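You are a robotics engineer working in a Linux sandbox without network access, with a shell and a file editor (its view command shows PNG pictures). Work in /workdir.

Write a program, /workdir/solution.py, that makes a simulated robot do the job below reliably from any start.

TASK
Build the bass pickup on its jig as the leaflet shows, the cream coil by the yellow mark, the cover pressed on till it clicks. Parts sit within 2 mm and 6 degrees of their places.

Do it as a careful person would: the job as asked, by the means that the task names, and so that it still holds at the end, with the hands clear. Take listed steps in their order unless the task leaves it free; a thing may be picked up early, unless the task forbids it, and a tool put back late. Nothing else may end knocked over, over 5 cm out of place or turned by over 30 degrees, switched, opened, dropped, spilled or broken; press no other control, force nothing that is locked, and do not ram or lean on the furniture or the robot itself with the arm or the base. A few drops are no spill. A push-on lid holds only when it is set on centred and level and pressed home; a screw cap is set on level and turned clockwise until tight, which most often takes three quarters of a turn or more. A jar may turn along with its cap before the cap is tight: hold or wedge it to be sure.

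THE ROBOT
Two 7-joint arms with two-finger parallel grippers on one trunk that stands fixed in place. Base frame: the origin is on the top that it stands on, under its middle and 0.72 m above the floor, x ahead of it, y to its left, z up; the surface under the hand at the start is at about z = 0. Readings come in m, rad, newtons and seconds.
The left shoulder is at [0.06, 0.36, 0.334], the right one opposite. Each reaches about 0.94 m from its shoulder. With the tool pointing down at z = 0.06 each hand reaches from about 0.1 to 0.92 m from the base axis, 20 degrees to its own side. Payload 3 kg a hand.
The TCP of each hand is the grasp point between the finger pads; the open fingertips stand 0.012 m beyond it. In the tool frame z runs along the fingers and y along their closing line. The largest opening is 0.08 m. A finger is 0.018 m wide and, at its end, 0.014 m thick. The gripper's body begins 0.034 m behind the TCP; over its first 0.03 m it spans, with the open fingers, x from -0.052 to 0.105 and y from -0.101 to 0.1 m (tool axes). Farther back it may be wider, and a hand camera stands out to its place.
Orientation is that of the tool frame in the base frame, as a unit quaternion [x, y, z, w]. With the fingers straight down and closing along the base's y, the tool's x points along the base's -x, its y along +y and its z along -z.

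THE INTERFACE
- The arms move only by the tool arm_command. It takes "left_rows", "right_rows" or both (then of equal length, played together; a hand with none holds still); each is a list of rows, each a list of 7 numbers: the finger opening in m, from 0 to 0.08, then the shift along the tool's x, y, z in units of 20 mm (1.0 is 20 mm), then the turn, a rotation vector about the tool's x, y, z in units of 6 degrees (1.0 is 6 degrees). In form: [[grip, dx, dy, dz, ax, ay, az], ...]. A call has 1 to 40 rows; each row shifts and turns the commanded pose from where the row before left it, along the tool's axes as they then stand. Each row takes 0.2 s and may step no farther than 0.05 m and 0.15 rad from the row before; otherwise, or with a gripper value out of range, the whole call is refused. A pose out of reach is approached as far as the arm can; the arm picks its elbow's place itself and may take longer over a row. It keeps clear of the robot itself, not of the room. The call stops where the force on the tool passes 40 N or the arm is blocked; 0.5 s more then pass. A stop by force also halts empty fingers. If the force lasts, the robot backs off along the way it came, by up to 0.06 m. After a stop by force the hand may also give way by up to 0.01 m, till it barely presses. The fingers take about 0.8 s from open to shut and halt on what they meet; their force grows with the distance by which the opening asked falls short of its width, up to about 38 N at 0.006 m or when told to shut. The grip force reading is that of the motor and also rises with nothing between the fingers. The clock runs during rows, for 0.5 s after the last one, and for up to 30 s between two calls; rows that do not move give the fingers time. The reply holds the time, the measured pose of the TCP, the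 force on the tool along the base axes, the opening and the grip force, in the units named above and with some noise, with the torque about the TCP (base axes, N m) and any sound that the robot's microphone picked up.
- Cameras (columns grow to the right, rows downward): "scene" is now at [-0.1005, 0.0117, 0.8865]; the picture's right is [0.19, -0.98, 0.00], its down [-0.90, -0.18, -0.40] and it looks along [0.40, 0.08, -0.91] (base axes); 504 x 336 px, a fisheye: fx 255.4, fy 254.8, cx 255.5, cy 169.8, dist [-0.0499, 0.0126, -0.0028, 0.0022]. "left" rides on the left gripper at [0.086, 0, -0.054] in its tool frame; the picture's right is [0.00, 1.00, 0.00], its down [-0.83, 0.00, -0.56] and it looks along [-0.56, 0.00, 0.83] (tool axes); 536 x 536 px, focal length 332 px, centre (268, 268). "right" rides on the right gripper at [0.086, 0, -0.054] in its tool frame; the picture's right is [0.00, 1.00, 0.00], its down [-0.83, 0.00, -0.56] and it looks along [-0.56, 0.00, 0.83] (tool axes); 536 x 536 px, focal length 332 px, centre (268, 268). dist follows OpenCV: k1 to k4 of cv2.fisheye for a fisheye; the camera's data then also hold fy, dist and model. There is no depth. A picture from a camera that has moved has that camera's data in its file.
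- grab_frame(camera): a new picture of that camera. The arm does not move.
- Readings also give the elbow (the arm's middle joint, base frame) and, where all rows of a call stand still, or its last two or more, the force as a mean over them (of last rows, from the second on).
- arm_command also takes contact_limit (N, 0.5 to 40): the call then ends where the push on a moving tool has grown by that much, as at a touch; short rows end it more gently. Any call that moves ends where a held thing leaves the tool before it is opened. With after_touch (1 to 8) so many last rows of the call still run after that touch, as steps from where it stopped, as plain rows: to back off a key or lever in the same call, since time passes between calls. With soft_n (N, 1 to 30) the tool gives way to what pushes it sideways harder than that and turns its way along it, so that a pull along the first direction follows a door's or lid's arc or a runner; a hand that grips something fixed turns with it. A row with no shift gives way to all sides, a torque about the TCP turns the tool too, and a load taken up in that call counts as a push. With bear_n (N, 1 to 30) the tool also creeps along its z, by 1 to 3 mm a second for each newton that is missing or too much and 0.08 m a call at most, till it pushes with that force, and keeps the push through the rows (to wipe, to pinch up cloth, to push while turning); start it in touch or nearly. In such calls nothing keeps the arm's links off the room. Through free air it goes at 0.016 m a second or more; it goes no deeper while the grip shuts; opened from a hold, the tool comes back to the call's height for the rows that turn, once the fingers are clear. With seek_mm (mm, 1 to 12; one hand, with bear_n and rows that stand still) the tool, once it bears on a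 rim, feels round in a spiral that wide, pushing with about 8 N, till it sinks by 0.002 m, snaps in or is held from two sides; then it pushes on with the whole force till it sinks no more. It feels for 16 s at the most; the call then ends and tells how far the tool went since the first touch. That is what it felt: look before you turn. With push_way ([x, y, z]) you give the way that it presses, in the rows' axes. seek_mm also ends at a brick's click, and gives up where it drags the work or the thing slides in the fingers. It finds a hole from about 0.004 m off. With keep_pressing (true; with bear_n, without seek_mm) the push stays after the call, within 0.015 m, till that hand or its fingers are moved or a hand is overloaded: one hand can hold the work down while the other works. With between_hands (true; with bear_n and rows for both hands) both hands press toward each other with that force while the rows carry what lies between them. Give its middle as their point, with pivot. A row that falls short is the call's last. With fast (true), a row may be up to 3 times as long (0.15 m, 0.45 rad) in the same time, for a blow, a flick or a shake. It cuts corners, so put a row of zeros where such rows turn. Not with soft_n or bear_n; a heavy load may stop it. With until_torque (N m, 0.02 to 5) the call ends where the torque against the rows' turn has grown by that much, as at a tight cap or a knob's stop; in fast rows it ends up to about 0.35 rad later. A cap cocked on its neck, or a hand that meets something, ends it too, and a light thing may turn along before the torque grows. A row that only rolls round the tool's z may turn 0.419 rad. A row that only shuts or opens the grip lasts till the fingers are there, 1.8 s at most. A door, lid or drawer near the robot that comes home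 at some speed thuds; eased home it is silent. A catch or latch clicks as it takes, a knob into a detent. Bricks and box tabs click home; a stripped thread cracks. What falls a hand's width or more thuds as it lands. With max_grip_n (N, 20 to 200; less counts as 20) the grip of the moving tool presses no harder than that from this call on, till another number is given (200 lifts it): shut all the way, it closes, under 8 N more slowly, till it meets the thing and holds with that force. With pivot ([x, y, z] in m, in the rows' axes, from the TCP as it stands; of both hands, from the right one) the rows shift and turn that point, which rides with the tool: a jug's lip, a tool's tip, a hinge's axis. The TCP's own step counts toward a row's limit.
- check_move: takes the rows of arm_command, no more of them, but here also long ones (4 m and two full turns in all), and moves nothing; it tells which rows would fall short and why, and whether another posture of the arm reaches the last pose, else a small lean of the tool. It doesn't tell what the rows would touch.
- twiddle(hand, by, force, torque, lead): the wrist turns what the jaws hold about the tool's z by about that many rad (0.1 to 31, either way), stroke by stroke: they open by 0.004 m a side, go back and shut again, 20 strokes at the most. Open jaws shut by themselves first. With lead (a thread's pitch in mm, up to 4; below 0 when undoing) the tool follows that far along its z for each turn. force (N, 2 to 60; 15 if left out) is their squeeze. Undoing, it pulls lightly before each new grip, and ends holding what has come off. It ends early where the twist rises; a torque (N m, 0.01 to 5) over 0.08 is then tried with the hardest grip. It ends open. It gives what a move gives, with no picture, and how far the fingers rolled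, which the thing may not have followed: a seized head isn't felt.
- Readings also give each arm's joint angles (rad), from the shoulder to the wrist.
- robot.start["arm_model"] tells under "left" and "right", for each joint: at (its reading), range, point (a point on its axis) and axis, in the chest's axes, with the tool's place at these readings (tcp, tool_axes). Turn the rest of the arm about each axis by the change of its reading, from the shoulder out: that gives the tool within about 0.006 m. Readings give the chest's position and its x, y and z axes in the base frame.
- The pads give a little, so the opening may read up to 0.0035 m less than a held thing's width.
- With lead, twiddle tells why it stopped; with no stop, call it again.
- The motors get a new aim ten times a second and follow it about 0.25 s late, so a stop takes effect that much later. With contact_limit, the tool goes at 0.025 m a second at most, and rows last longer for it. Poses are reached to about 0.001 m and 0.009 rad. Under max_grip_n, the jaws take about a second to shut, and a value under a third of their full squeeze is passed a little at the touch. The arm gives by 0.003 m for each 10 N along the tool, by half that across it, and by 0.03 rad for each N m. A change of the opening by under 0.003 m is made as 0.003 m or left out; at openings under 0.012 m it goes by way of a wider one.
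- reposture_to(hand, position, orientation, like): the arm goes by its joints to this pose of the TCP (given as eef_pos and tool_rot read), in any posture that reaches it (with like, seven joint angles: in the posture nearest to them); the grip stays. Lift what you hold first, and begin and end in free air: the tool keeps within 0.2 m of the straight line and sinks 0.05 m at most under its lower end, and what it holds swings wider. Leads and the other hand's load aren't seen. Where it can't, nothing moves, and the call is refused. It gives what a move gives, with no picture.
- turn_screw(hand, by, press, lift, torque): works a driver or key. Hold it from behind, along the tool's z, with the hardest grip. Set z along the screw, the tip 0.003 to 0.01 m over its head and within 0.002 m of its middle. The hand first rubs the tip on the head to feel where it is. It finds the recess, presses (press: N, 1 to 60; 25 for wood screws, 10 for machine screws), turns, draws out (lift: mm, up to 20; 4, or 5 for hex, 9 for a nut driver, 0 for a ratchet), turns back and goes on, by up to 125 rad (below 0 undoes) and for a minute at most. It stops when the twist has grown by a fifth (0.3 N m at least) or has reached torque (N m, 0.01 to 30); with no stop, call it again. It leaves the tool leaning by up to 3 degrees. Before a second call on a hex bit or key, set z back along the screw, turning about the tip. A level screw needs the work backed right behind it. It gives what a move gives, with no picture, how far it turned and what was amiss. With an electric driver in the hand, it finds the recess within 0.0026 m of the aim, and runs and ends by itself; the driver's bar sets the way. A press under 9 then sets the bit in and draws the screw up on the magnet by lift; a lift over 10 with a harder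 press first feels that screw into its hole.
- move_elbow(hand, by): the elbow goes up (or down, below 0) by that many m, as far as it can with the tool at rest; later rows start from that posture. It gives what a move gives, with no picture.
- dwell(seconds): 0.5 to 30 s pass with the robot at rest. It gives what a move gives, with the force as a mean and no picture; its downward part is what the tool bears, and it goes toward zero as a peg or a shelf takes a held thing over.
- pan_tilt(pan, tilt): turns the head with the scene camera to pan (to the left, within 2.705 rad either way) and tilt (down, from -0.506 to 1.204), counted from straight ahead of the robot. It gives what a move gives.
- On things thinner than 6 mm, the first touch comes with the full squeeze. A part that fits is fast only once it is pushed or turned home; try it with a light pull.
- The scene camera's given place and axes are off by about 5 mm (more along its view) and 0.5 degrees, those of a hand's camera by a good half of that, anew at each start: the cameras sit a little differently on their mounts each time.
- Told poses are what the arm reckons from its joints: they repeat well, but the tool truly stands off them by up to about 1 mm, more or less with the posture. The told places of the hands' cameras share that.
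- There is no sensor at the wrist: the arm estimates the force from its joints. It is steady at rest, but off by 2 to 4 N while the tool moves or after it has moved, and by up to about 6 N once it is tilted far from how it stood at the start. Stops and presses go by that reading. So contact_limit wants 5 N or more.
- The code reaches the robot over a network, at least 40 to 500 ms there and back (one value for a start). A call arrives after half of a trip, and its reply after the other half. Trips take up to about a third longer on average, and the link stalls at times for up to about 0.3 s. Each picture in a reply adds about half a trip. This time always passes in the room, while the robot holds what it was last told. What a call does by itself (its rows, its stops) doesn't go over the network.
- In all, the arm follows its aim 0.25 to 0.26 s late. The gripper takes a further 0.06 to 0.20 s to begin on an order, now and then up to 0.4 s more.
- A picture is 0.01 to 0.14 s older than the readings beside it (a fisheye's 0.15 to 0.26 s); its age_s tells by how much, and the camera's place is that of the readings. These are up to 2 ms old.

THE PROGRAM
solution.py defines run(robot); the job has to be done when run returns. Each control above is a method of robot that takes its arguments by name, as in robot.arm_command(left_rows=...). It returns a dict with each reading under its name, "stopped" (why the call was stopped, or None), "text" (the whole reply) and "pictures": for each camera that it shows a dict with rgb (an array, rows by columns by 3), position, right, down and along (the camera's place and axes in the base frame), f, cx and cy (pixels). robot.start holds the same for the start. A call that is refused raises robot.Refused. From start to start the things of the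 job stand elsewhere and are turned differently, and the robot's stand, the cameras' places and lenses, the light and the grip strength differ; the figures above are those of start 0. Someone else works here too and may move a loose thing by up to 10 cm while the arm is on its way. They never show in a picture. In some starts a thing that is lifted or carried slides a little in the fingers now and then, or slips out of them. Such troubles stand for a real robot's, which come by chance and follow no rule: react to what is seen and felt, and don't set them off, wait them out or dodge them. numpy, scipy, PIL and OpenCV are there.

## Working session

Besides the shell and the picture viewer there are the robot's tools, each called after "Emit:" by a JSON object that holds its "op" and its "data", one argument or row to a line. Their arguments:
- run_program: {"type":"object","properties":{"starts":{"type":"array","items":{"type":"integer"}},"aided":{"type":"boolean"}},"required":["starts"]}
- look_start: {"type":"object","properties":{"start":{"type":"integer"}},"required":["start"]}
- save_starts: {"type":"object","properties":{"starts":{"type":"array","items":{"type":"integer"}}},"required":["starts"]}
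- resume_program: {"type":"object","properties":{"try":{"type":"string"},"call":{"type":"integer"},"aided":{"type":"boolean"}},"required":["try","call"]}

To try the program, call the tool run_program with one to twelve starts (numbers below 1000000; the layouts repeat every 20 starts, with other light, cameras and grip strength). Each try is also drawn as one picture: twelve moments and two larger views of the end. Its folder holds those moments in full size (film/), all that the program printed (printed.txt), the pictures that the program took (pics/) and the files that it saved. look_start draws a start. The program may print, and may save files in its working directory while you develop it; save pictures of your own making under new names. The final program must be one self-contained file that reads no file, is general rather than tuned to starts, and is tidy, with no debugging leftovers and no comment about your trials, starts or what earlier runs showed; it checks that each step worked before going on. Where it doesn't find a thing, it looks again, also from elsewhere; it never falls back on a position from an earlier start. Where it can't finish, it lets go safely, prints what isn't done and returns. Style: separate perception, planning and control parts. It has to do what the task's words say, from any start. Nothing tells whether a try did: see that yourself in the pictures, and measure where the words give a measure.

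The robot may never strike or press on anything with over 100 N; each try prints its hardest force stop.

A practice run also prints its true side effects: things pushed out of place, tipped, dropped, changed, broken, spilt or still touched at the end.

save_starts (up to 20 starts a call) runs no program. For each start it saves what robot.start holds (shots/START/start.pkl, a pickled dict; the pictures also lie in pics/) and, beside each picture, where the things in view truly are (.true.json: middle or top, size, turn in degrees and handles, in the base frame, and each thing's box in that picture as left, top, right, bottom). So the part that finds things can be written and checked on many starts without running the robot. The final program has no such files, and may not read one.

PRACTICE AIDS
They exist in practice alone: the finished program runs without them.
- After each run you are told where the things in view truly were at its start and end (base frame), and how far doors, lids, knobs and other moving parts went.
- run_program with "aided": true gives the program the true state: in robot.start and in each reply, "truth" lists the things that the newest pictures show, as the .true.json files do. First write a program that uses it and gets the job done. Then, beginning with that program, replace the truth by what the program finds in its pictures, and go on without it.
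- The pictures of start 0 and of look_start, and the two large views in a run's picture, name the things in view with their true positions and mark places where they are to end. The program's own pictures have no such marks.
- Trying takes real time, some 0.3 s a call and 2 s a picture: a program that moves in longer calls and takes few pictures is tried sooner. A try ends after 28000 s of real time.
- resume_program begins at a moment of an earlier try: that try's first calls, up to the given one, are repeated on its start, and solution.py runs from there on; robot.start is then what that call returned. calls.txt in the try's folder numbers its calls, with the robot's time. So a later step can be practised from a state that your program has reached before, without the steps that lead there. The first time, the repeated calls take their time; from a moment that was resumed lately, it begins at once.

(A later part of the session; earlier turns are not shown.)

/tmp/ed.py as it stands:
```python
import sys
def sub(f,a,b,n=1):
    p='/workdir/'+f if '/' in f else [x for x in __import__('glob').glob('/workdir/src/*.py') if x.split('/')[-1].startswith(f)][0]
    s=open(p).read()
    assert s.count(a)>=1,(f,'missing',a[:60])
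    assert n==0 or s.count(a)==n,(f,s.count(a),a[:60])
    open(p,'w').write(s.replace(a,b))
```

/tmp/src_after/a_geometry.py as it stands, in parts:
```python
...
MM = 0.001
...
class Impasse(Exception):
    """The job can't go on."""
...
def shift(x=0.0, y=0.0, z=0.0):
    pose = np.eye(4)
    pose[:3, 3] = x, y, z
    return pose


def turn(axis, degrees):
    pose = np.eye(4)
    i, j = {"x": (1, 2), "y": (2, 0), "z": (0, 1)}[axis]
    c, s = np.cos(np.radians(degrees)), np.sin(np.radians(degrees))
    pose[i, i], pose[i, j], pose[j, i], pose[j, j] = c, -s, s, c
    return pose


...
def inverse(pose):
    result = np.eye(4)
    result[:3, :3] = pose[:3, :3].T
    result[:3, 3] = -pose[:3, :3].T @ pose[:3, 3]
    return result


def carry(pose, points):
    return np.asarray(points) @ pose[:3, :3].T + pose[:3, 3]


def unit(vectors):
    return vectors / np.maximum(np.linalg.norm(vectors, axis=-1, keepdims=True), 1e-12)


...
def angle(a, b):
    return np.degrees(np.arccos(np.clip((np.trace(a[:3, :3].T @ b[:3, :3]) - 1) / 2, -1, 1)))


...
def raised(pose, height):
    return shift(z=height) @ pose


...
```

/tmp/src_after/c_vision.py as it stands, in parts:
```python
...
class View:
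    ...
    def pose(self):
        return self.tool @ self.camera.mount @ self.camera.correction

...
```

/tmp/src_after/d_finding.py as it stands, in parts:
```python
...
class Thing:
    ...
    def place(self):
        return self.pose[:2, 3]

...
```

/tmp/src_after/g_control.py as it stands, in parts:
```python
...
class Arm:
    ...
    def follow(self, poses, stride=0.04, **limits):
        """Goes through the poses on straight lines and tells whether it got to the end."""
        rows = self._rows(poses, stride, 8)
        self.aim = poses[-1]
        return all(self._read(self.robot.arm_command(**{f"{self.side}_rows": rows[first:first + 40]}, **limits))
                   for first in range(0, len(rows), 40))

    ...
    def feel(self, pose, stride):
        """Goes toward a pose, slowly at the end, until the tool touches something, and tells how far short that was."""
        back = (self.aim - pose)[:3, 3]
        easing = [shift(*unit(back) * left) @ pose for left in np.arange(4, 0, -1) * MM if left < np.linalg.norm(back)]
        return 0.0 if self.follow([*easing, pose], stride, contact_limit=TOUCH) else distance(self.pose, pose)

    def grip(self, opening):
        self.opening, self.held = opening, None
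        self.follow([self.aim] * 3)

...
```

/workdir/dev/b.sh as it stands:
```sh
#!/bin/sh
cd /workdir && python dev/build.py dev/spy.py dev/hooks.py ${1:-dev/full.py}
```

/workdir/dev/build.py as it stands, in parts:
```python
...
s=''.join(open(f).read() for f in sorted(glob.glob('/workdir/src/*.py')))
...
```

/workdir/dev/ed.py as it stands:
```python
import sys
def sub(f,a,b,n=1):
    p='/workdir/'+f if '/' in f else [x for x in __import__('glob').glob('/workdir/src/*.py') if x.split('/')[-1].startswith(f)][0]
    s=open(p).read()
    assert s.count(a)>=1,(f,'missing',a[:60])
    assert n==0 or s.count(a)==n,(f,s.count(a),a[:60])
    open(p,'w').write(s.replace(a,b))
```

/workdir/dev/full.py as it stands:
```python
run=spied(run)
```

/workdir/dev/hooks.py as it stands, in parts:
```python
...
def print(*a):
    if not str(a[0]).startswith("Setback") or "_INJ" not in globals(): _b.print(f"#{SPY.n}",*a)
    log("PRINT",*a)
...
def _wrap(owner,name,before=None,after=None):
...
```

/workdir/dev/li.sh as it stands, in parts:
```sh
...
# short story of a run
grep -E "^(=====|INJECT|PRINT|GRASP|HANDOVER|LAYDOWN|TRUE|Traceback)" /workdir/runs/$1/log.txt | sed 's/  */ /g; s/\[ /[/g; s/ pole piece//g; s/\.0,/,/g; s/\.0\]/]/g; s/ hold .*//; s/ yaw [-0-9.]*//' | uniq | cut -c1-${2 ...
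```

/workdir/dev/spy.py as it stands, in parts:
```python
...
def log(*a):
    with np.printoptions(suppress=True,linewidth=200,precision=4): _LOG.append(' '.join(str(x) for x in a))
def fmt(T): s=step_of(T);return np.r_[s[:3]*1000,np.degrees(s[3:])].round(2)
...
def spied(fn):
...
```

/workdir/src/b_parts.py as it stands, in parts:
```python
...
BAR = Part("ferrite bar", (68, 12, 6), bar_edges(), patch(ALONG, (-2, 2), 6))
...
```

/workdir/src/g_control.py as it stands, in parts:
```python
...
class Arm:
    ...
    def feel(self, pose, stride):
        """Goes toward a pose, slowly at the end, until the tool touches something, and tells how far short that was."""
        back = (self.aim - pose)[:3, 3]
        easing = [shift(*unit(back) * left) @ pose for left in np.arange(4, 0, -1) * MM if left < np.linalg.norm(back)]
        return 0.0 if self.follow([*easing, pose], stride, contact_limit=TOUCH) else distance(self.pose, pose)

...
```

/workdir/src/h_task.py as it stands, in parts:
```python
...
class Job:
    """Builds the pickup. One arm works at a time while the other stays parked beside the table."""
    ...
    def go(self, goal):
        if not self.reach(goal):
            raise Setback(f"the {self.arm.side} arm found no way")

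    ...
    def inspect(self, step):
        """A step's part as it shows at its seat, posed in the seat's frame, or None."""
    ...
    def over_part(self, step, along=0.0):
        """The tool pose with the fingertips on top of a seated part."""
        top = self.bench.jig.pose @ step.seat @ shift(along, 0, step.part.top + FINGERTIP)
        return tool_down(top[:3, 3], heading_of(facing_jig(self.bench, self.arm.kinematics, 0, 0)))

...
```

```bash
cd /workdir; grep -B6 -A3 "passed its limit" runs/041_start86/log.txt | grep -v "PIC\|check" | sed 's/  */ /g; s/ q \[[^]]*\]//' | cut -c1-230; echo; awk '/===== ferrite/{f=1} /===== cream/{f=0} f' runs/041_start88/log.txt | grep -v "PIC\|check\|gap 79.9\|gap 80.0\|repos" | sed 's/  */ /g; s/ silver\[[^s]*s[0-9.]*//g; s/ gold p\[[^s]*s[0-9.]*//g; s/ q \[[^]]*\]//; s/pole b.*cream [^ ]* [^ ]* [^ ]*//; s/contact_limit/cl/; s/, / /g' | cut -c1-170
```

```text
 #395 arm_c l t=555.6 [301. 98.1 87.4] F [1.6, 1.9, -0.8] gap 8.4 33.2 e [-1.4, -0.7, -0.1, -0.4, 0.0, -0.4]
INHAND 0.53 0.52 [ 0. -0.01 0.65 -0. -0. 0. ] slid [ 0. -0.01 0.63 0. -0. -0. ] 
JIGCHECK True 0.62 [ 0.91 -0.58 -0.16] 
 #398 arm_c l t=557.6 [303.1 99.1 87.2] F [2.0, 2.8, -0.2] gap 8.4 33.1 e [0.8, 0.6, 0.3, 0.1, -0.2, 0.1]
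 #399 arm_c l t=561.2 [303.4 98.7 63.9] F [-1.0, 1.0, -0.4] gap 8.4 32.6 {'contact_limit': 8.0} stopped in row 15 (left hand): the force on the tool changed by as much as was asked; the e [0.0, 0.0, 0.0, 0.0, 0.0, 0.0]
 #400 arm_c l t=567.8 [303. 97. 53.3] F [0.39, 0.4, 7.55] gap 8.4 33.3 {'bear_n': 8.0, 'seek_mm': 3} stopped in row 3 (left hand): the force on the tool passed its limit at 40 N (the readings the left tool went since the first tou
 #401 arm_c l t=568.9 [303.1 96.9 55.4] F [1.8, 2.7, 1.4] gap 8.4 33.3 {'contact_limit': 8.0} stops so far: 1, the hardest at 40 N e [0.1, -0.1, -0.4, 0.0, -0.2, -0.1]
 #402 arm_c l t=569.6 [303.1 97.2 56.3] F [1.7, 1.0, -0.7] gap 8.4 33.0 stops so far: 1, the hardest at 40 N e [0.1, 0.2, 0.2, 0.0, -0.2, -0.1]
 #403 arm_c l t=571.0 [303.2 97.1 56.7] F [2.07, 1.23, 0.48] gap 15.4 0.0 stops so far: 1, the hardest at 40 N e [0.2, 0.1, 0.6, 0.0, -0.2, -0.1]

===== ferrite bar [ 0. 0. 22.]
 #141 arm_c r t=209.9 [266.3 262.1 99.6] F [-1.49 1.49 -1.22] gap 25.9 0.1 e [-0.0 -0.3 -0.4 -0.2 -0.0 -0.1]
SECOND True 0.53 [-0.8 -0.25 0.12 -0. 0. 0.15] 
 #144 arm_c r t=214.1 [266.3 262.1 61.1] F [-1.1 2.4 0.1] gap 25.9 0.0 {'cl': 8.0} e [-0.3 0.5 1.0 -0.2 -0.0 0.0]
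SECOND True 0.64 [-0.09 0.11 -0. 0. -0. -0.06] 
 #147 arm_c r t=218.6 [266.4 261. 30.2] F [-2.5 1.8 -1.1] gap 25.9 0.1 {'cl': 8.0} e [-0.1 -0.5 0.1 0.3 -0.4 -0.0]
GRASP right ferrite bar [266.5 261.5 16.1] s0.55 to the jig cost 0.0 open 26.0 pitch 0 hold [ 0. 0. 14.] head 90
 #148 arm_c r t=220.0 [266.3 261. 30.1] F [-2.67 1.78 -0.94] gap 11.2 33.8 e [-0.2 -0.5 -0.0 0.2 -0.4 -0.0]
 #149 arm_c r t=221.3 [265.5 260.7 94.5] F [-2.5 0.7 -1.8] gap 11.2 33.7 e [-1.0 -0.8 -0.5 0.2 -0.3 -0.0]
 #151 arm_c r t=223.4 [289.5 70.2 76.4] F [-2.3 1.7 -0.8] gap 11.2 34.0 e [-0.7 0.6 -0.6 0.3 0.2 -0.1]
INHAND 0.85 0.78 [-0.57 -0.27 -0.29 0.06 0.19 0.09] slid [-0.3 -0.08 -0.52 0.09 0.05 0.01] 
JIGCHECK True 0.62 [1.03 0.16 0.15] 
 #154 arm_c r t=225.5 [290.1 70.3 77.3] F [-1.3 1.5 0.4] gap 11.2 33.9 e [0.2 0.5 0.0 -0.1 -0.2 -0.0]
 #155 arm_c r t=230.9 [290.6 71.2 37.5] F [-2.6 -0.2 4.3] gap 11.2 33.6 {'cl': 8.0} e [0.7 1.4 2.3 -0.1 -0.4 -0.2]
 #156 arm_c r t=231.7 [289.9 70.7 38.2] F [-1.4 1.7 -3.2] gap 11.2 33.7 e [-0.0 0.8 0.0 -0.1 -0.0 -0.0]
 #157 arm_c r t=232.8 [290. 70.7 38.2] F [-1.21 1.7 -3.09] gap 14.1 0.0 e [0.1 0.8 0.0 -0.1 -0.0 -0.0]
 #158 arm_c r t=238.0 [289.9 71.1 46.8] F [-2.6 2.5 -1.2] gap 14.1 0.1 e [-0.0 1.2 -0.4 -0.1 -0.0 -0.0]
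 #159 arm_c r t=239.3 [289.9 70.5 94.8] F [-1.9 1.0 -0.5] gap 14.1 0.0 e [-0.0 0.6 -0.2 -0.1 -0.1 -0.0]
 #161 arm_c r t=240.6 [290.2 91. 101. ] F [-1.4 1.44 -0.47] gap 79.7 0.1 e [-0.1 1.2 0.0 -0.2 0.0 0.2]
 #165 arm_c r t=244.5 [308.1 79.9 100.9] F [-2.34 2.28 -0.49] gap 79.7 0.0 e [0.5 0.2 -0.1 0.1 0.0 -0.3]
JIGCHECK True 0.75 [-0.27 -0.03 -0.01] 
SEAT ferrite bar (np.float64(0.6) array([-1.61 0.82 -0.74 1.8  5.17 0.99])) [-0.29 0.44 0.41] 
 #168 arm_c r t=247.6 [308. 79.9 100.7] F [-1.83 2.58 0.19] gap 0.0 24.5 e [0.0 0.0 -0.1 0.0 0.0 0.0]
 #170 arm_c r t=250.2 [290.1 89.8 74.6] F [-1.4 1.2 -0.7] gap 0.0 23.7 e [-0.2 -0.1 -0.5 0.0 0.0 0.2]
 #171 arm_c r t=258.4 [289.9 90.1 42.9] F [-0.2 2.4 0.7] gap 0.0 24.0 {'cl': 8.0} stopped in row 38 (right hand): the force on the tool changed by as much as was asked; t
 #172 arm_c r t=259.8 [290.6 89.5 94.8] F [-1.4 0.2 -0.5] gap 0.0 24.1 e [0.7 -0.6 -0.2 0.0 0.0 0.0]
JIGCHECK True 0.74 [-0.15 -0.02 -0. ] 
SEAT ferrite bar (np.float64(0.58) array([-1.62 0.2  0.12 0.95 4.09 0.59])) [-0.27 0.43 0.41] 
 #181 arm_c r t=268.4 [307.4 80. 100.8] F [-1.95 2.89 0.23] gap 0.0 26.6 e [0.0 0.1 0.0 0.0 0.0 0.0]
 #183 arm_c r t=271.1 [290.8 90.3 75.2] F [-2.9 3.2 0.9] gap 0.0 26.4 e [0.5 0.4 0.1 0.4 0.2 0.2]
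 #184 arm_c r t=279.2 [290.7 89.7 43. ] F [-2.8 1.1 -1.3] gap 0.0 26.1 {'cl': 8.0} stopped in row 38 (right hand): the force on the tool changed by as much as was asked; 
 #185 arm_c r t=280.6 [290.5 90. 94.9] F [-0.2 1.6 1.7] gap 0.0 26.8 e [-0.2 0.3 -0.1 0.0 0.0 0.0]
JIGCHECK True 0.75 [0.11 0.09 0.02] 
SEAT ferrite bar (np.float64(0.61) array([-1.63 0.5  -0.83 1.94 5.67 1.18])) [-0.3 0.44 0.41] 
PRINT Setback: the ferrite bar is not on its seat.
SURVEY (array([0.2902 0.0698]) array([0.12 0.13]))
STOCK  ferrit[290 71 22]t0s0.49
STOCK  ferrit[290 71 22]t0s0.57
JIGCHECK True 0.74 [-0.21 -0.21 -0.02] 
SEAT ferrite bar (np.float64(0.57) array([-1.48 0.27 0.13 0.5  4.93 0.93])) [-0.27 0.43 0.41] 
 #235 arm_c r t=354.9 [307.9 79.8 101.1] F [-1.99 0.84 0.33] gap 0.0 24.3 e [0.0 0.0 0.0 0.0 0.0 0.0]
 #237 arm_c r t=357.5 [290. 90.1 74.3] F [-2.1 -0.3 -1.5] gap 0.0 24.7 e [-0.3 0.2 -0.8 0.1 0.1 0.1]
 #238 arm_c r t=365.3 [289.8 90.2 42.8] F [-1.4 1.4 -1.4] gap 0.0 24.6 {'cl': 8.0} stopped in row 36 (right hand): the force on the tool changed by as much as was asked; 
 #239 arm_c r t=366.7 [289.4 89.7 94.9] F [-2.8 2.3 -0.1] gap 0.0 24.9 e [-0.4 -0.5 -0.1 -0.0 -0.0 0.1]
JIGCHECK True 0.74 [-0.13 -0.04 -0.04] 
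SEAT ferrite bar (np.float64(0.56) array([-1.61 0.12 0.34 0.97 3.68 0.62])) [-0.2 0.44 0.41] 
 #248 arm_c r t=375.1 [307.7 80.1 100.8] F [-3.39 1.72 0.78] gap 0.0 24.3 e [0.0 0.0 0.0 0.0 0.0 0.0]
 #250 arm_c r t=377.9 [290.3 89.3 75.2] F [-2.3 0.6 -0.2] gap 0.0 24.7 e [0.1 -0.7 0.1 -0.2 0.3 -0.1]
 #251 arm_c r t=385.7 [290.6 89.8 42.8] F [-1.6 1.0 0.6] gap 0.0 24.5 {'cl': 8.0} stopped in row 35 (right hand): the force on the tool changed by as much as was asked; t
 #252 arm_c r t=387.0 [290.4 89.1 94.7] F [-2.7 1.6 -1.1] gap 0.0 25.1 e [-0.2 -0.7 -0.3 0.0 0.0 0.0]
JIGCHECK True 0.73 [-0.02 0.18 0.02] 
SEAT ferrite bar (np.float64(0.54) array([-1.76 0.16 0.2  0.92 3.68 0.64])) [-0.29 0.43 0.42] 
 #262 arm_c r t=396.7 [289.9 70.6 106.2] F [-2.15 0.71 -1.24] gap 14.4 0.0 e [-0.3 -0.9 0.2 0.1 -0.1 0.2]
SECOND True 0.51 [-1.53 -0.1 0.36 -0. 0. -0.46] 
 #265 arm_c r t=400.9 [290. 74.1 66.4] F [-2.1 1.5 -0.7] gap 14.4 0.0 {'cl': 8.0} e [-0.1 1.1 0.0 0.1 -0.1 -0.3]
SECOND True 0.49 [ 1.38 0.27 0.32 0. -0. 0.32] 
 #268 arm_c r t=405.4 [290.2 72.2 39.9] F [-2.0 1.3 0.6] gap 14.4 0.1 {'cl': 8.0} stopped in row 13 (right hand): the force on the tool changed by as much as was asked; t
 #269 arm_c r t=406.9 [289.6 71.6 95.3] F [-3.2 1.6 -1.1] gap 14.4 0.0 e [-0.6 -0.6 0.3 0.1 -0.1 -0.0]
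SURVEY (array([0.2904 0.0716]) array([0.12 0.13]))
STOCK  ferrit[290 72 22]t0s0.59
PRINT Setback: the ferrite bar has something in the fingers' way.
JIGCHECK True 0.75 [-0.05 -0.11 0.02] 
SEAT ferrite bar (np.float64(0.59) array([-1.45 0.07 -0.29 1.53 5.15 1.08])) [-0.32 0.44 0.4 ] 
 #295 arm_c r t=448.3 [307.7 80.5 100.5] F [-2.63 2.0 -0.88] gap 0.0 23.5 e [0.0 0.0 0.0 0.0 0.0 0.0]
 #297 arm_c r t=451.0 [289.9 89.6 75.4] F [-3.3 2.0 0.7] gap 0.0 23.3 e [-0.4 -0.4 0.3 -0.1 0.1 -0.1]
 #298 arm_c r t=459.1 [289.9 90.5 42.5] F [-1.5 2.9 1.2] gap 0.0 23.1 {'cl': 8.0} stopped in row 38 (right hand): the force on the tool changed by as much as was asked; t
 #299 arm_c r t=460.5 [290. 89.2 94.9] F [-1.7 2.0 -1.7] gap 0.0 23.2 e [0.1 -1.3 -0.1 0.1 -0.1 -0.1]
JIGCHECK True 0.76 [-0.22 0.13 -0.02] 
SEAT ferrite bar (np.float64(0.57) array([-1.36 0.35 -1.14 2.3  1.16 0.42])) [-0.28 0.47 0.42] 
 #308 arm_c r t=468.8 [307.3 80.1 100.3] F [-1.52 1.85 -1.26] gap 0.0 26.4 e [0.0 0.0 -0.1 0.0 0.0 0.0]
 #310 arm_c r t=471.4 [290.5 90.5 74.8] F [-0.8 1.5 0.3] gap 0.0 26.2 e [0.2 0.4 -0.3 0.1 0.4 0.1]
 #311 arm_c r t=480.1 [290.7 89.7 40.3] F [-1.3 1.7 0.8] gap 0.0 26.3 {'cl': 8.0} stopped in row 40 (right hand): the force on the tool changed by as much as was asked; t
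 #312 arm_c r t=481.4 [290.7 88.9 94.7] F [-2.1 1.0 -1.2] gap 0.0 26.5 e [0.0 -0.8 -0.3 0.0 0.0 0.0]
JIGCHECK True 0.76 [-0.05 0.23 -0. ] 
SEAT ferrite bar (np.float64(0.54) array([-1.32 0.46 -1.26 2.35 1.14 0.51])) [-0.25 0.49 0.41] 
```

```bash
cd /workdir/dev && cat > e_.py <<'E'
from ed import sub
sub('h','''    def seated(self, step, in_doubt):
        """Whether a step's part sits in its place. In doubt, or if it stands proud, it is nudged down and its height is felt."""
        seen = self.inspect(step)
        if seen and not in_doubt and seen.score > 0.42 and -3 * MM < seen.pose[2, 3] < 1.5 * MM and angle(seen.pose, np.eye(4)) < 4:
            return True
        for _ in range(2):
            if not seen:
                break
            top = self.over_part(step, np.copysign(20 * MM, seen.place[0]) if step.part is BAR else -0.1 * step.seat[0, 3])
            self.arm.grip(0.0)
            self.go(raised(top, 0.035))
            self.arm.feel(raised(top, -3 * MM), stride=MM)
            down = -2 * MM < self.arm.pose[2, 3] - top[2, 3] < 1.5 * MM
            seen = self.inspect(step)
''','''    def nudge_down(self, step, seen):
        """Presses lightly on a part at its seat and tells whether it is down. A bar that rides on a tab is drawn off it."""
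        arm = self.arm
        along = np.copysign(20 * MM, seen.place[0]) if step.part is BAR else -0.1 * step.seat[0, 3]
        top = self.over_part(step, along)
        arm.grip(0.0)
        self.go(raised(top, 0.035))
        arm.feel(raised(top, -3 * MM), stride=MM)
        if step.part is BAR and arm.pose[2, 3] - top[2, 3] > PROUD:
            back = self.bench.jig.pose[:2, :2] @ ([along, 0] - carry(seen.pose, [along, 0, BAR.height])[:2])
            drawn = shift(*back + unit(back) * MM) @ arm.aim
            arm.follow([arm.aim] * 3 + [drawn] * 3, stride=0.4 * MM, bear_n=BEARING)
            arm.aim = arm.pose
        return -2 * MM < arm.pose[2, 3] - top[2, 3] < PROUD

    def seated(self, step, in_doubt):
        """Whether a step's part sits in its place. In doubt, or if it stands proud, its height is felt."""
        seen = self.inspect(step)
        if seen and not in_doubt and seen.score > 0.42 and -3 * MM < seen.pose[2, 3] < PROUD and angle(seen.pose, np.eye(4)) < 4:
            return True
        for _ in range(3):
            if not seen:
                break
            down = self.nudge_down(step, seen)
            seen = self.inspect(step)
''')
sub('h','''ATTEMPTS = 10
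''','''PROUD = 1.5 * MM
ATTEMPTS = 10
''')
sub('h','stride=0.002, bear_n=5.0,','stride=0.002, bear_n=BEARING,')
sub('g','''TOUCH = 8.0
''','''TOUCH = 8.0
BEARING = 5.0
''')
E
python e_.py
cat > inject4.py <<'E'
# dev only: lets the bar go beside its seat
import random as _rnd
_INJ=dict(off=None)
_sp=Job.seat_pose
def _seat_pose(s,step):
    goal,above=_sp(s,step)
    if step.part is BAR and _INJ['off'] is not None:
        J=s.bench.jig.pose;x,y,w=_INJ['off'];D=J@shift(x*MM,y*MM)@turn('z',w)@inverse(J)
        return raised(D@goal,3*MM),D@above
    return goal,above
Job.seat_pose=_seat_pose
def _after(r,s,step):
    if step.part is BAR: _INJ['off']=None
_wrap(Job,'insert',after=_after)
_wrap(Job,'nudge_down',after=lambda r,s,st,seen:log('INJECT nudge',r,round(s.arm.pose[2,3]*1000,1),fmt(seen.pose),[(t['centre'],t['yaw'],t['tilt']) for t in SPY.truth or [] if 'bar' in t['name']]))
_run0=run
def _run1(robot):
    k=_rnd.randrange(4);sg=lambda:_rnd.choice((-1,1));u=_rnd.uniform
    _INJ['off']=[(sg()*u(1.7,3),0,0),(sg()*u(1.7,3),0,0),(0,sg()*u(1.5,2.5),0),(sg()*u(0,2),sg()*u(0,1),sg()*u(3,6))][k]
    log('INJECT',np.round(_INJ['off'],1));_run0(robot)
run=spied(_run1)
def _cap(s,*a):
    if SPY.n>400: raise Impasse('too many calls')
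_wrap(Job,'locate',before=_cap)
_leaflet=leaflet
def leaflet(): return _leaflet()[:2]
E
cd ..; sh dev/b.sh dev/inject4.py
```

```text
(no output)
```

Emit:
{"op": "run_program", "data": {
  "starts": [0,1,3,4,7,8,10,11,13,17],
  "aided": true
}}

```text
start 0: the program ran to its end; ended at 299 s after 168 calls; force stops 0; side effects: none; picture: runs/042_start0/film.png
truly, at the start (base frame, m): pickup base plate middle [0.268, 0.339, 0.02], turned -87.0 degrees; ferrite bar middle [0.273, 0.224, 0.019], turned -87.0 degrees; cream coil middle [0.364, 0.311, 0.015], turned -9.0 degrees; red coil middle [0.394, 0.197, 0.015], turned -106.0 degrees; gold pole piece middle [0.353, -0.108, 0.011], turned -53.0 degrees; pickup cover middle [0.306, -0.258, 0.019], turned 121.0 degrees; boom microphone middle [0.48, -0.12, 0.287], turned 90.0 degrees; pedal leaflet middle [0.604, 0.03, 0.133], turned -90.0 degrees; pickup jig middle [0.29, 0.07, 0.027], turned -90.0 degrees; coil board middle [0.31, 0.286, 0.008], turned -87.0 degrees; pole board middle [0.27, -0.165, 0.008], turned -90.0 degrees; pickup leaflet middle [0.604, 0.455, 0.133], turned -90.0 degrees
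truly, at the end (base frame, m): pickup base plate middle [0.29, 0.071, 0.024], turned -90.0 degrees; ferrite bar middle [0.291, 0.071, 0.025], turned -90.0 degrees; cream coil middle [0.364, 0.311, 0.015], turned -9.0 degrees; silver pole piece middle [0.271, -0.047, 0.019], turned 35.0 degrees; silver pole piece middle [0.331, -0.069, 0.019], turned -80.0 degrees; silver pole piece middle [0.232, -0.255, 0.019], turned 34.0 degrees; silver pole piece middle [0.191, -0.201, 0.005], turned 88.0 degrees; red coil middle [0.394, 0.197, 0.015], turned -106.0 degrees; gold pole piece middle [0.216, -0.052, 0.019], turned -177.0 degrees; gold pole piece middle [0.353, -0.108, 0.011], turned -53.0 degrees; gold pole piece middle [0.293, -0.139, 0.019], turned -90.0 degrees; gold pole piece middle [0.201, -0.141, 0.011], turned 122.0 degrees; pickup cover middle [0.306, -0.258, 0.019], turned 121.0 degrees; pickup jig middle [0.29, 0.07, 0.027], turned -90.0 degrees; coil board middle [0.31, 0.286, 0.008], turned -87.0 degrees; boom microphone middle [0.48, -0.12, 0.287], turned 90.0 degrees
#168 The pickup is built.

start 1: the program ran to its end; ended at 388 s after 204 calls; force stops 0; side effects: none; picture: runs/042_start1/film.png
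truly, at the start (base frame, m): pickup base plate middle [0.265, 0.275, 0.02], turned -90.0 degrees; ferrite bar middle [0.265, 0.16, 0.019], turned -90.0 degrees; cream coil middle [0.398, 0.288, 0.013], turned 123.0 degrees; silver pole piece middle [0.342, -0.29, 0.011], turned 2.0 degrees; red coil middle [0.328, 0.243, 0.015], turned 97.0 degrees; gold pole piece middle [0.308, -0.296, 0.019], turned -67.0 degrees; pickup cover middle [0.27, -0.347, 0.019], turned 0.0 degrees; boom microphone middle [0.48, -0.22, 0.287], turned 90.0 degrees; pedal leaflet middle [0.604, -0.07, 0.133], turned -90.0 degrees; pickup jig middle [0.29, -0.03, 0.027], turned -90.0 degrees; pole board middle [0.27, -0.265, 0.008], turned -90.0 degrees; coil board middle [0.305, 0.22, 0.008], turned -90.0 degrees
truly, at the end (base frame, m): pickup base plate middle [0.29, -0.029, 0.024], turned -90.0 degrees; ferrite bar middle [0.291, -0.029, 0.027], turned -95.0 degrees; cream coil middle [0.398, 0.288, 0.013], turned 123.0 degrees; silver pole piece middle [0.348, -0.214, 0.005], turned -91.0 degrees; silver pole piece middle [0.342, -0.29, 0.011], turned 2.0 degrees; silver pole piece middle [0.248, -0.239, 0.019], turned -90.0 degrees; silver pole piece middle [0.21, -0.285, 0.019], turned 75.0 degrees; red coil middle [0.328, 0.243, 0.015], turned 97.0 degrees; gold pole piece middle [0.216, -0.164, 0.019], turned -136.0 degrees; gold pole piece middle [0.247, -0.171, 0.019], turned -10.0 degrees; gold pole piece middle [0.209, -0.248, 0.019], turned 95.0 degrees; gold pole piece middle [0.308, -0.296, 0.019], turned -67.0 degrees; pickup cover middle [0.27, -0.347, 0.019], turned 0.0 degrees; pickup jig middle [0.29, -0.03, 0.027], turned -90.0 degrees; boom microphone middle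 [0.48, -0.22, 0.287], turned 90.0 degrees; pole board middle [0.27, -0.265, 0.008], turned -90.0 degrees
#204 The pickup is built.

start 3: the program ran to its end; ended at 270 s after 170 calls; force stops 0; side effects: none; picture: runs/042_start3/film.png
truly, at the start (base frame, m): pickup base plate middle [0.265, 0.275, 0.02], turned -90.0 degrees; ferrite bar middle [0.265, 0.16, 0.019], turned -90.0 degrees; cream coil middle [0.397, 0.218, 0.013], turned -22.0 degrees; silver pole piece middle [0.328, -0.282, 0.019], turned -92.0 degrees; red coil middle [0.377, 0.118, 0.015], turned -9.0 degrees; gold pole piece middle [0.299, -0.27, 0.019], turned -89.0 degrees; pickup cover middle [0.278, -0.345, 0.019], turned 1.0 degrees; boom microphone middle [0.48, -0.22, 0.287], turned 90.0 degrees; pedal leaflet middle [0.604, -0.07, 0.133], turned -90.0 degrees; pickup jig middle [0.29, -0.03, 0.027], turned -90.0 degrees; pole board middle [0.276, -0.263, 0.008], turned -89.0 degrees; coil board middle [0.305, 0.22, 0.008], turned -90.0 degrees; pickup leaflet middle [0.604, 0.355, 0.133], turned -90.0 degrees
truly, at the end (base frame, m): pickup base plate middle [0.291, -0.03, 0.024], turned -90.0 degrees; ferrite bar middle [0.29, -0.03, 0.025], turned -90.0 degrees; cream coil middle [0.397, 0.218, 0.013], turned -22.0 degrees; silver pole piece middle [0.251, -0.146, 0.019], turned 41.0 degrees; silver pole piece middle [0.328, -0.282, 0.019], turned -92.0 degrees; silver pole piece middle [0.224, -0.293, 0.019], turned -33.0 degrees; silver pole piece middle [0.254, -0.272, 0.019], turned -89.0 degrees; red coil middle [0.377, 0.118, 0.015], turned -9.0 degrees; gold pole piece middle [0.22, -0.176, 0.019], turned -160.0 degrees; gold pole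 piece middle [0.336, -0.222, 0.019], turned 26.0 degrees; gold pole piece middle [0.298, -0.236, 0.019], turned -89.0 degrees; gold pole piece middle [0.299, -0.27, 0.019], turned -89.0 degrees; pickup cover middle [0.278, -0.345, 0.019], turned 1.0 degrees; pickup jig middle [0.29, -0.03, 0.027], turned -90.0 degrees; pole board middle [0.276, -0.263, 0.008], turned -89.0 degrees; boom microphone middle [0.48, -0.22, 0.287], turned 90.0 degrees
#170 The pickup is built.

start 4: the program ran to its end; ended at 263 s after 167 calls; force stops 0; side effects: none; picture: runs/042_start4/film.png
truly, at the start (base frame, m): pickup base plate middle [0.265, 0.375, 0.02], turned -90.0 degrees; ferrite bar middle [0.265, 0.26, 0.019], turned -90.0 degrees; cream coil middle [0.394, 0.326, 0.014], turned -17.0 degrees; red coil middle [0.371, 0.177, 0.007], turned 4.0 degrees; pickup cover middle [0.257, -0.248, 0.019], turned -23.0 degrees; boom microphone middle [0.48, -0.12, 0.287], turned 90.0 degrees; pedal leaflet middle [0.604, 0.03, 0.133], turned -90.0 degrees; pickup leaflet middle [0.596, 0.46, 0.133], turned -90.0 degrees; pickup jig middle [0.29, 0.07, 0.027], turned -90.0 degrees; coil board middle [0.305, 0.32, 0.008], turned -90.0 degrees
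truly, at the end (base frame, m): pickup base plate middle [0.29, 0.07, 0.024], turned -90.0 degrees; ferrite bar middle [0.29, 0.07, 0.025], turned -90.0 degrees; cream coil middle [0.394, 0.326, 0.014], turned -17.0 degrees; silver pole piece middle [0.275, -0.037, 0.011], turned -4.0 degrees; silver pole piece middle [0.331, -0.072, 0.019], turned 115.0 degrees; silver pole piece middle [0.219, -0.185, 0.019], turned -128.0 degrees; silver pole piece middle [0.217, -0.125, 0.019], turned -65.0 degrees; red coil middle [0.371, 0.177, 0.007], turned 4.0 degrees; gold pole piece middle [0.342, -0.212, 0.011], turned -105.0 degrees; gold pole piece middle [0.327, -0.122, 0.019], turned -135.0 degrees; gold pole piece middle [0.21, -0.154, 0.019], turned 139.0 degrees; gold pole piece middle [0.293, -0.173, 0.019], turned -90.0 degrees; pickup cover middle [0.257, -0.248, 0.019], turned -23.0 degrees; pickup jig middle [0.29, 0.07, 0.027], turned -90.0 degrees; boom microphone middle [0.48, -0.12, 0.287], turned 90.0 degrees; pole board middle [0.27, -0.165, 0.008], turned -90.0 degrees
#167 The pickup is built.

start 7: the program ran to its end; ended at 365 s after 203 calls; force stops 0; side effects: none; picture: runs/042_start7/film.png
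truly, at the start (base frame, m): pickup base plate middle [0.265, 0.375, 0.02], turned -90.0 degrees; ferrite bar middle [0.265, 0.26, 0.019], turned -90.0 degrees; cream coil middle [0.35, 0.378, 0.015], turned -90.0 degrees; silver pole piece middle [0.357, -0.061, 0.005], turned -71.0 degrees; red coil middle [0.376, 0.18, 0.007], turned -171.0 degrees; pickup cover middle [0.244, -0.254, 0.019], turned -141.0 degrees; boom microphone middle [0.48, -0.12, 0.287], turned 90.0 degrees; pedal leaflet middle [0.604, 0.03, 0.133], turned -90.0 degrees; pickup jig middle [0.29, 0.07, 0.027], turned -90.0 degrees; coil board middle [0.305, 0.32, 0.008], turned -90.0 degrees; pickup leaflet middle [0.604, 0.455, 0.133], turned -90.0 degrees; pole board middle [0.27, -0.165, 0.008], turned -90.0 degrees
truly, at the end (base frame, m): pickup base plate middle [0.29, 0.071, 0.024], turned -90.0 degrees; ferrite bar middle [0.29, 0.07, 0.025], turned -89.0 degrees; cream coil middle [0.35, 0.378, 0.015], turned -90.0 degrees; silver pole piece middle [0.357, -0.061, 0.005], turned -71.0 degrees; silver pole piece middle [0.356, -0.215, 0.011], turned 173.0 degrees; silver pole piece middle [0.216, -0.133, 0.019], turned 28.0 degrees; silver pole piece middle [0.248, -0.173, 0.019], turned -90.0 degrees; red coil middle [0.376, 0.18, 0.007], turned -171.0 degrees; gold pole piece middle [0.314, -0.112, 0.019], turned -146.0 degrees; gold pole piece middle [0.225, -0.07, 0.019], turned 174.0 degrees; gold pole piece middle [0.319, -0.142, 0.019], turned 44.0 degrees; gold pole piece middle [0.318, -0.178, 0.019], turned -63.0 degrees; pickup cover middle [0.244, -0.254, 0.019], turned -141.0 degrees; pickup jig middle [0.29, 0.07, 0.027], turned -90.0 degrees; boom microphone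 middle [0.48, -0.12, 0.287], turned 90.0 degrees; pole board middle [0.27, -0.165, 0.008], turned -90.0 degrees
#203 The pickup is built.

start 8: the program ran to its end; ended at 262 s after 182 calls; force stops 0; side effects: none; picture: runs/042_start8/film.png
truly, at the start (base frame, m): pickup base plate middle [0.267, 0.377, 0.02], turned -90.0 degrees; ferrite bar middle [0.266, 0.262, 0.019], turned -90.0 degrees; cream coil middle [0.395, 0.367, 0.014], turned 37.0 degrees; red coil middle [0.373, 0.196, 0.014], turned -123.0 degrees; gold pole piece middle [0.342, -0.101, 0.011], turned 12.0 degrees; pickup cover middle [0.27, -0.247, 0.019], turned 0.0 degrees; boom microphone middle [0.48, -0.12, 0.287], turned 90.0 degrees; pedal leaflet middle [0.604, 0.03, 0.133], turned -90.0 degrees; pickup jig middle [0.29, 0.07, 0.027], turned -90.0 degrees; coil board middle [0.306, 0.321, 0.008], turned -90.0 degrees; pole board middle [0.27, -0.165, 0.008], turned -90.0 degrees; pickup leaflet middle [0.604, 0.455, 0.133], turned -90.0 degrees
truly, at the end (base frame, m): pickup base plate middle [0.29, 0.07, 0.024], turned -90.0 degrees; ferrite bar middle [0.29, 0.07, 0.025], turned -90.0 degrees; cream coil middle [0.395, 0.367, 0.014], turned 37.0 degrees; silver pole piece middle [0.219, -0.107, 0.019], turned 150.0 degrees; silver pole piece middle [0.215, -0.06, 0.019], turned -125.0 degrees; silver pole piece middle [0.314, -0.16, 0.019], turned -58.0 degrees; silver pole piece middle [0.201, -0.225, 0.011], turned 135.0 degrees; red coil middle [0.373, 0.196, 0.014], turned -123.0 degrees; gold pole piece middle [0.342, -0.101, 0.011], turned 12.0 degrees; gold pole piece middle [0.313, -0.097, 0.019], turned 30.0 degrees; gold pole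 piece middle [0.253, -0.201, 0.019], turned 125.0 degrees; gold pole piece middle [0.222, -0.175, 0.019], turned 120.0 degrees; pickup cover middle [0.27, -0.247, 0.019], turned 0.0 degrees; pickup jig middle [0.29, 0.07, 0.027], turned -90.0 degrees; boom microphone middle [0.48, -0.12, 0.287], turned 90.0 degrees; pole board middle [0.27, -0.165, 0.008], turned -90.0 degrees
#182 The pickup is built.

start 10: the program ran to its end; ended at 318 s after 171 calls; force stops 0; side effects: none; picture: runs/042_start10/film.png
truly, at the start (base frame, m): pickup base plate middle [0.26, 0.306, 0.02], turned -82.0 degrees; ferrite bar middle [0.277, 0.192, 0.019], turned -82.0 degrees; cream coil middle [0.398, 0.305, 0.013], turned -23.0 degrees; red coil middle [0.327, 0.161, 0.015], turned 86.0 degrees; pickup cover middle [0.27, -0.297, 0.019], turned 0.0 degrees; pedal leaflet middle [0.604, -0.02, 0.133], turned -90.0 degrees; boom microphone middle [0.48, -0.17, 0.287], turned 90.0 degrees; pickup jig middle [0.29, 0.02, 0.027], turned -90.0 degrees; coil board middle [0.308, 0.258, 0.008], turned -82.0 degrees; pole board middle [0.27, -0.215, 0.008], turned -90.0 degrees; pickup leaflet middle [0.598, 0.409, 0.133], turned -91.0 degrees
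truly, at the end (base frame, m): pickup base plate middle [0.29, 0.02, 0.024], turned -90.0 degrees; ferrite bar middle [0.291, 0.02, 0.025], turned -90.0 degrees; cream coil middle [0.398, 0.305, 0.013], turned -23.0 degrees; silver pole piece middle [0.355, -0.122, 0.011], turned -8.0 degrees; silver pole piece middle [0.332, -0.239, 0.019], turned 78.0 degrees; silver pole piece middle [0.248, -0.189, 0.019], turned -90.0 degrees; silver pole piece middle [0.214, -0.231, 0.019], turned -94.0 degrees; red coil middle [0.327, 0.161, 0.015], turned 86.0 degrees; gold pole piece middle [0.218, -0.172, 0.019], turned 33.0 degrees; gold pole piece middle [0.317, -0.136, 0.019], turned -178.0 degrees; gold pole piece middle [0.26, -0.253, 0.019], turned -173.0 degrees; gold pole piece middle [0.293, -0.223, 0.019], turned -90.0 degrees; pickup cover middle [0.27, -0.297, 0.019], turned 0.0 degrees; pickup jig middle [0.29, 0.02, 0.027], turned -90.0 degrees; coil board middle [0.308, 0.258, 0.008], turned -82.0 degrees; boom microphone middle [0.48, -0.17, 0.287], turned 90.0 degrees
#171 The pickup is built.

start 11: the program ran to its end; ended at 287 s after 168 calls; force stops 0; side effects: none; picture: runs/042_start11/film.png
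truly, at the start (base frame, m): pickup base plate middle [0.226, 0.292, 0.02], turned -83.0 degrees; ferrite bar middle [0.239, 0.178, 0.019], turned -83.0 degrees; cream coil middle [0.31, 0.305, 0.015], turned -83.0 degrees; red coil middle [0.346, 0.16, 0.015], turned -69.0 degrees; pickup cover middle [0.253, -0.314, 0.019], turned 41.0 degrees; boom microphone middle [0.43, -0.17, 0.287], turned 90.0 degrees; pedal leaflet middle [0.554, -0.02, 0.133], turned -90.0 degrees; pickup jig middle [0.24, 0.02, 0.027], turned -90.0 degrees; coil board middle [0.272, 0.242, 0.008], turned -83.0 degrees; pole board middle [0.22, -0.215, 0.008], turned -90.0 degrees
truly, at the end (base frame, m): pickup base plate middle [0.24, 0.021, 0.024], turned -90.0 degrees; ferrite bar middle [0.24, 0.02, 0.025], turned -90.0 degrees; cream coil middle [0.31, 0.305, 0.015], turned -83.0 degrees; silver pole piece middle [0.312, -0.235, 0.011], turned 12.0 degrees; silver pole piece middle [0.232, -0.083, 0.011], turned 19.0 degrees; silver pole piece middle [0.198, -0.189, 0.019], turned -90.0 degrees; silver pole piece middle [0.178, -0.266, 0.019], turned 88.0 degrees; red coil middle [0.346, 0.16, 0.015], turned -69.0 degrees; gold pole piece middle [0.277, -0.104, 0.019], turned 156.0 degrees; gold pole piece middle [0.279, -0.183, 0.019], turned -13.0 degrees; gold pole piece middle [0.243, -0.189, 0.019], turned -90.0 degrees; gold pole piece middle [0.173, -0.183, 0.019], turned 166.0 degrees; pickup cover middle [0.253, -0.314, 0.019], turned 41.0 degrees; pickup jig middle [0.24, 0.02, 0.027], turned -90.0 degrees; coil board middle [0.272, 0.242, 0.008], turned -83.0 degrees; boom microphone middle [0.43, -0.17, 0.287], turned 90.0 degrees
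#168 The pickup is built.

start 13: the program ran to its end; ended at 324 s after 170 calls; force stops 0; side effects: none; picture: runs/042_start13/film.png
truly, at the start (base frame, m): pickup base plate middle [0.265, 0.275, 0.02], turned -90.0 degrees; ferrite bar middle [0.265, 0.16, 0.019], turned -90.0 degrees; cream coil middle [0.325, 0.289, 0.015], turned 103.0 degrees; red coil middle [0.364, 0.098, 0.014], turned -42.0 degrees; pickup cover middle [0.27, -0.347, 0.019], turned 0.0 degrees; pedal leaflet middle [0.604, -0.07, 0.133], turned -90.0 degrees; boom microphone middle [0.48, -0.22, 0.287], turned 90.0 degrees; pickup jig middle [0.29, -0.03, 0.027], turned -90.0 degrees; coil board middle [0.305, 0.22, 0.008], turned -90.0 degrees; pickup leaflet middle [0.604, 0.355, 0.133], turned -90.0 degrees; pole board middle [0.27, -0.265, 0.008], turned -90.0 degrees
truly, at the end (base frame, m): pickup base plate middle [0.291, -0.03, 0.024], turned -90.0 degrees; ferrite bar middle [0.291, -0.031, 0.025], turned -90.0 degrees; cream coil middle [0.325, 0.289, 0.015], turned 103.0 degrees; silver pole piece middle [0.3, -0.136, 0.011], turned -55.0 degrees; silver pole piece middle [0.362, -0.244, 0.011], turned 177.0 degrees; silver pole piece middle [0.248, -0.302, 0.019], turned 113.0 degrees; silver pole piece middle [0.215, -0.278, 0.019], turned 149.0 degrees; red coil middle [0.364, 0.098, 0.014], turned -42.0 degrees; gold pole piece middle [0.326, -0.208, 0.019], turned -5.0 degrees; gold pole piece middle [0.362, -0.131, 0.011], turned 21.0 degrees; gold pole piece middle [0.3, -0.3, 0.019], turned -134.0 degrees; gold pole piece middle [0.293, -0.273, 0.019], turned -90.0 degrees; pickup cover middle [0.27, -0.347, 0.019], turned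 0.0 degrees; pickup jig middle [0.29, -0.03, 0.027], turned -90.0 degrees; boom microphone middle [0.48, -0.22, 0.287], turned 90.0 degrees; pole board middle [0.27, -0.265, 0.008], turned -90.0 degrees
#170 The pickup is built.

start 17: the program ran to its end; ended at 285 s after 170 calls; force stops 0; side effects: none; picture: runs/042_start17/film.png
truly, at the start (base frame, m): pickup base plate middle [0.252, 0.302, 0.02], turned -75.0 degrees; ferrite bar middle [0.281, 0.19, 0.019], turned -75.0 degrees; cream coil middle [0.352, 0.307, 0.015], turned 12.0 degrees; red coil middle [0.396, 0.242, 0.015], turned 67.0 degrees; pickup cover middle [0.225, -0.304, 0.019], turned 120.0 degrees; boom microphone middle [0.48, -0.17, 0.287], turned 90.0 degrees; pedal leaflet middle [0.604, -0.02, 0.133], turned -90.0 degrees; pickup jig middle [0.29, 0.02, 0.027], turned -90.0 degrees; pole board middle [0.27, -0.215, 0.008], turned -90.0 degrees; coil board middle [0.305, 0.259, 0.008], turned -75.0 degrees; pickup leaflet middle [0.604, 0.405, 0.133], turned -90.0 degrees
truly, at the end (base frame, m): pickup base plate middle [0.29, 0.021, 0.024], turned -90.0 degrees; ferrite bar middle [0.289, 0.021, 0.025], turned -90.0 degrees; cream coil middle [0.352, 0.307, 0.015], turned 12.0 degrees; silver pole piece middle [0.355, -0.145, 0.011], turned 136.0 degrees; silver pole piece middle [0.244, -0.079, 0.005], turned -179.0 degrees; silver pole piece middle [0.217, -0.181, 0.019], turned -172.0 degrees; silver pole piece middle [0.312, -0.214, 0.019], turned 135.0 degrees; red coil middle [0.396, 0.242, 0.015], turned 67.0 degrees; gold pole piece middle [0.358, -0.173, 0.011], turned 80.0 degrees; gold pole piece middle [0.324, -0.1, 0.019],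 turned -155.0 degrees; gold pole piece middle [0.292, -0.189, 0.019], turned -90.0 degrees; gold pole piece middle [0.188, -0.229, 0.005], turned 91.0 degrees; pickup cover middle [0.225, -0.304, 0.019], turned 120.0 degrees; pickup jig middle [0.29, 0.02, 0.027], turned -90.0 degrees; coil board middle [0.305, 0.259, 0.008], turned -75.0 degrees; pole board middle [0.27, -0.215, 0.008], turned -90.0 degrees
#170 The pickup is built.
```

```bash
cd /workdir; for s in 0 1 3 4 7 8 10 11 13 17; do echo == $s; grep "^INJECT\|^PRINT Set" runs/042_start$s/log.txt | sed 's/  */ /g; s/INJECT //'; done
```

```text
== 0
[2.3 0. 0. ]
nudge True 40.3 [2.88 0.19 1.84 1.62 0.03 0.8 ] [([0.291, 0.071, 0.025], -90.0, 0)]
== 1
[-0.3 0.5 -5.7]
nudge True 41.4 [ 0.5 -0. 2.51 2.21 2.67 -5.29] [([0.291, -0.029, 0.027], -95.0, 3)]
== 3
[1.9 0. 0. ]
nudge True 40.0 [ 1.6 0.85 0.32 2.42 -2.64 -0.13] [([0.29, -0.03, 0.025], -90.0, 0)]
== 4
[2.5 0. 0. ]
nudge True 40.2 [ 1.58 0.37 1.36 1.3 -3.25 -0. ] [([0.291, 0.07, 0.025], -90.0, 0)]
== 7
[0.9 0.8 4. ]
PRINT Setback: the base plate slipped out of the fingers.
nudge True 40.4 [ 0.72 0.01 -1.72 2.8 2.82 1.61] [([0.29, 0.07, 0.025], -89.0, 0)]
== 8
[ 1.1 0.6 -3.7]
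nudge True 40.2 [ 0.01 -1.64 -1.1 1.57 3.04 0.74] [([0.29, 0.07, 0.025], -90.0, 0)]
== 10
[-1.6 -0.2 -3.5]
nudge True 40.0 [-2.87 -0.57 2.03 -3.43 3.66 -2.95] [([0.291, 0.02, 0.025], -90.0, 0)]
== 11
[2.1 0. 0. ]
nudge True 40.3 [ 1.29 -0.03 1.46 1.39 -2.31 -0.06] [([0.24, 0.02, 0.025], -90.0, 0)]
== 13
[1.8 0. 0. ]
nudge True 40.4 [ 2.34 0.9 0.47 1.91 -1.92 0.61] [([0.291, -0.031, 0.025], -90.0, 0)]
== 17
[ 0. -1.7 0. ]
nudge True 40.1 [-1.28 -1.08 -1.46 1.89 1.17 0.15] [([0.289, 0.021, 0.025], -90.0, 0)]
```

```bash
cd /workdir && python - <<'E'
import glob,re,numpy as np
H=[];Y=[]
for f in sorted(glob.glob('runs/03[023]_*/log.txt')+glob.glob('runs/04[012]_*/log.txt')+glob.glob('runs/03[67]_*/log.txt')):
    t=open(f).read()
    if '===== ferrite' not in t: continue
    t=t.split('===== ferrite')[1].split('=====')[0]
    h=re.findall(r'arm_c \w t=\S+ \[\s*\S+\s+\S+\s+([\d.]+)\s*\] F \[[^]]*\] gap 0.\d \S+ \{.contact',t)
    y=re.findall(r'SEAT ferrite bar .*?array\(\[([^]]*)\]',t)
    if h and y: H.append(float(h[-1]));Y.append([float(x) for x in y[-1].split(',')])
np.set_printoptions(suppress=True,precision=2,linewidth=200)
print(len(H),np.sort(H)[[0,1,2,len(H)//2,-6,-5,-4,-3,-2,-1]]);Y=np.abs(np.array(Y));print(np.sort(Y,0)[[len(Y)//2,-6,-5,-4,-3,-2,-1]].T)
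E
grep -A12 "^SEAT ferrite" runs/042_start1/log.txt | grep -v "PIC\|check" | sed 's/  */ /g; s/ q \[[^]]*\]//' | cut -c1-150 | head -12
```

```text
84 [39.6 39.6 39.9 40.3 42.8 42.9 43.  43.  43.2 43.4]
[[0.53 1.44 1.47 1.57 1.58 1.63 1.94]
 [0.4  1.04 1.12 1.26 1.29 1.3  1.32]
 [0.9  1.75 1.79 1.84 1.91 1.94 2.17]
 [1.77 3.27 3.36 3.42 3.43 3.58 3.95]
 [1.4  3.3  3.71 3.72 3.75 3.77 3.79]
 [0.51 1.48 1.48 1.55 1.67 1.73 4.83]]
SEAT ferrite bar (np.float64(0.48), array([ 0.5 , -0. , 2.51, 2.21, 2.67, -5.29])) [-0.46 0.54 0.44] err [ 0.4 -0.9 -2.8] yaw 5.7 tilt 0.0/0
 #190 arm_c r t=359.0 [308.3 -19.7 100.9] F [0.78, -0.63, 0.56] gap 0.0 21.5 e [0.0, -0.1, -0.1, 0.0, -0.0, 0.1]
 #192 arm_c r t=362.4 [290.5 -50.3 75.2] F [0.3, -0.8, 0.9] gap 0.0 22.1 e [0.3, -0.4, -0.0, -0.0, -0.2, -0.2]
 #193 arm_c r t=370.4 [290.1 -50.2 43.4] F [0.6, -1.5, 2.0] gap 0.0 21.8 {'contact_limit': 8.0} stopped in row 35 (right hand): the force on the tool 
 #194 arm_c r t=374.1 [293.9 -49.1 41.4] F [1.09, -2.56, 5.63] gap 0.0 21.8 {'bear_n': 5.0} e [0.8, 0.2, -2.0, 0.1, -0.1, 0.2]
INJECT nudge True 41.4 [ 0.5 -0. 2.51 2.21 2.67 -5.29] [([0.291, -0.029, 0.027], -95.0, 3)]
 #195 arm_c r t=375.9 [293.2 -49. 93.5] F [1.2, -0.4, 0.7] gap 0.0 21.7 e [-0.7, 0.1, -1.5, -0.2, 0.0, 0.0]
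 #197 arm_c r t=378.1 [290. -9.2 99.1] F [0.76, -0.98, 0.44] gap 79.9 0.1 e [-0.5, 0.7, -1.9, 0.0, 0.3, -0.0]
 #201 arm_c r t=383.8 [307.8 -20.1 100.2] F [0.43, -0.82, 0.58] gap 79.9 0.2 e [0.1, -0.1, -0.8, -0.4, 0.0, -0.2]
--
SEAT ferrite bar (np.float64(0.38), array([-1.94, 0.48, -1.48, 2.94, 2.84, -4.83])) [-0.45 0.46 0.43] err [-0.6 -1. -1.8] yaw 4.6 tilt 0.0/17
 #204 arm_c r t=388.1 [307.1 -20.5 170. ] F [-0.1, -0.5, -0.4] gap 79.9 0.0 e [-0.7, -0.4, 0.0, 0.0, 0.0, -0.1]
```

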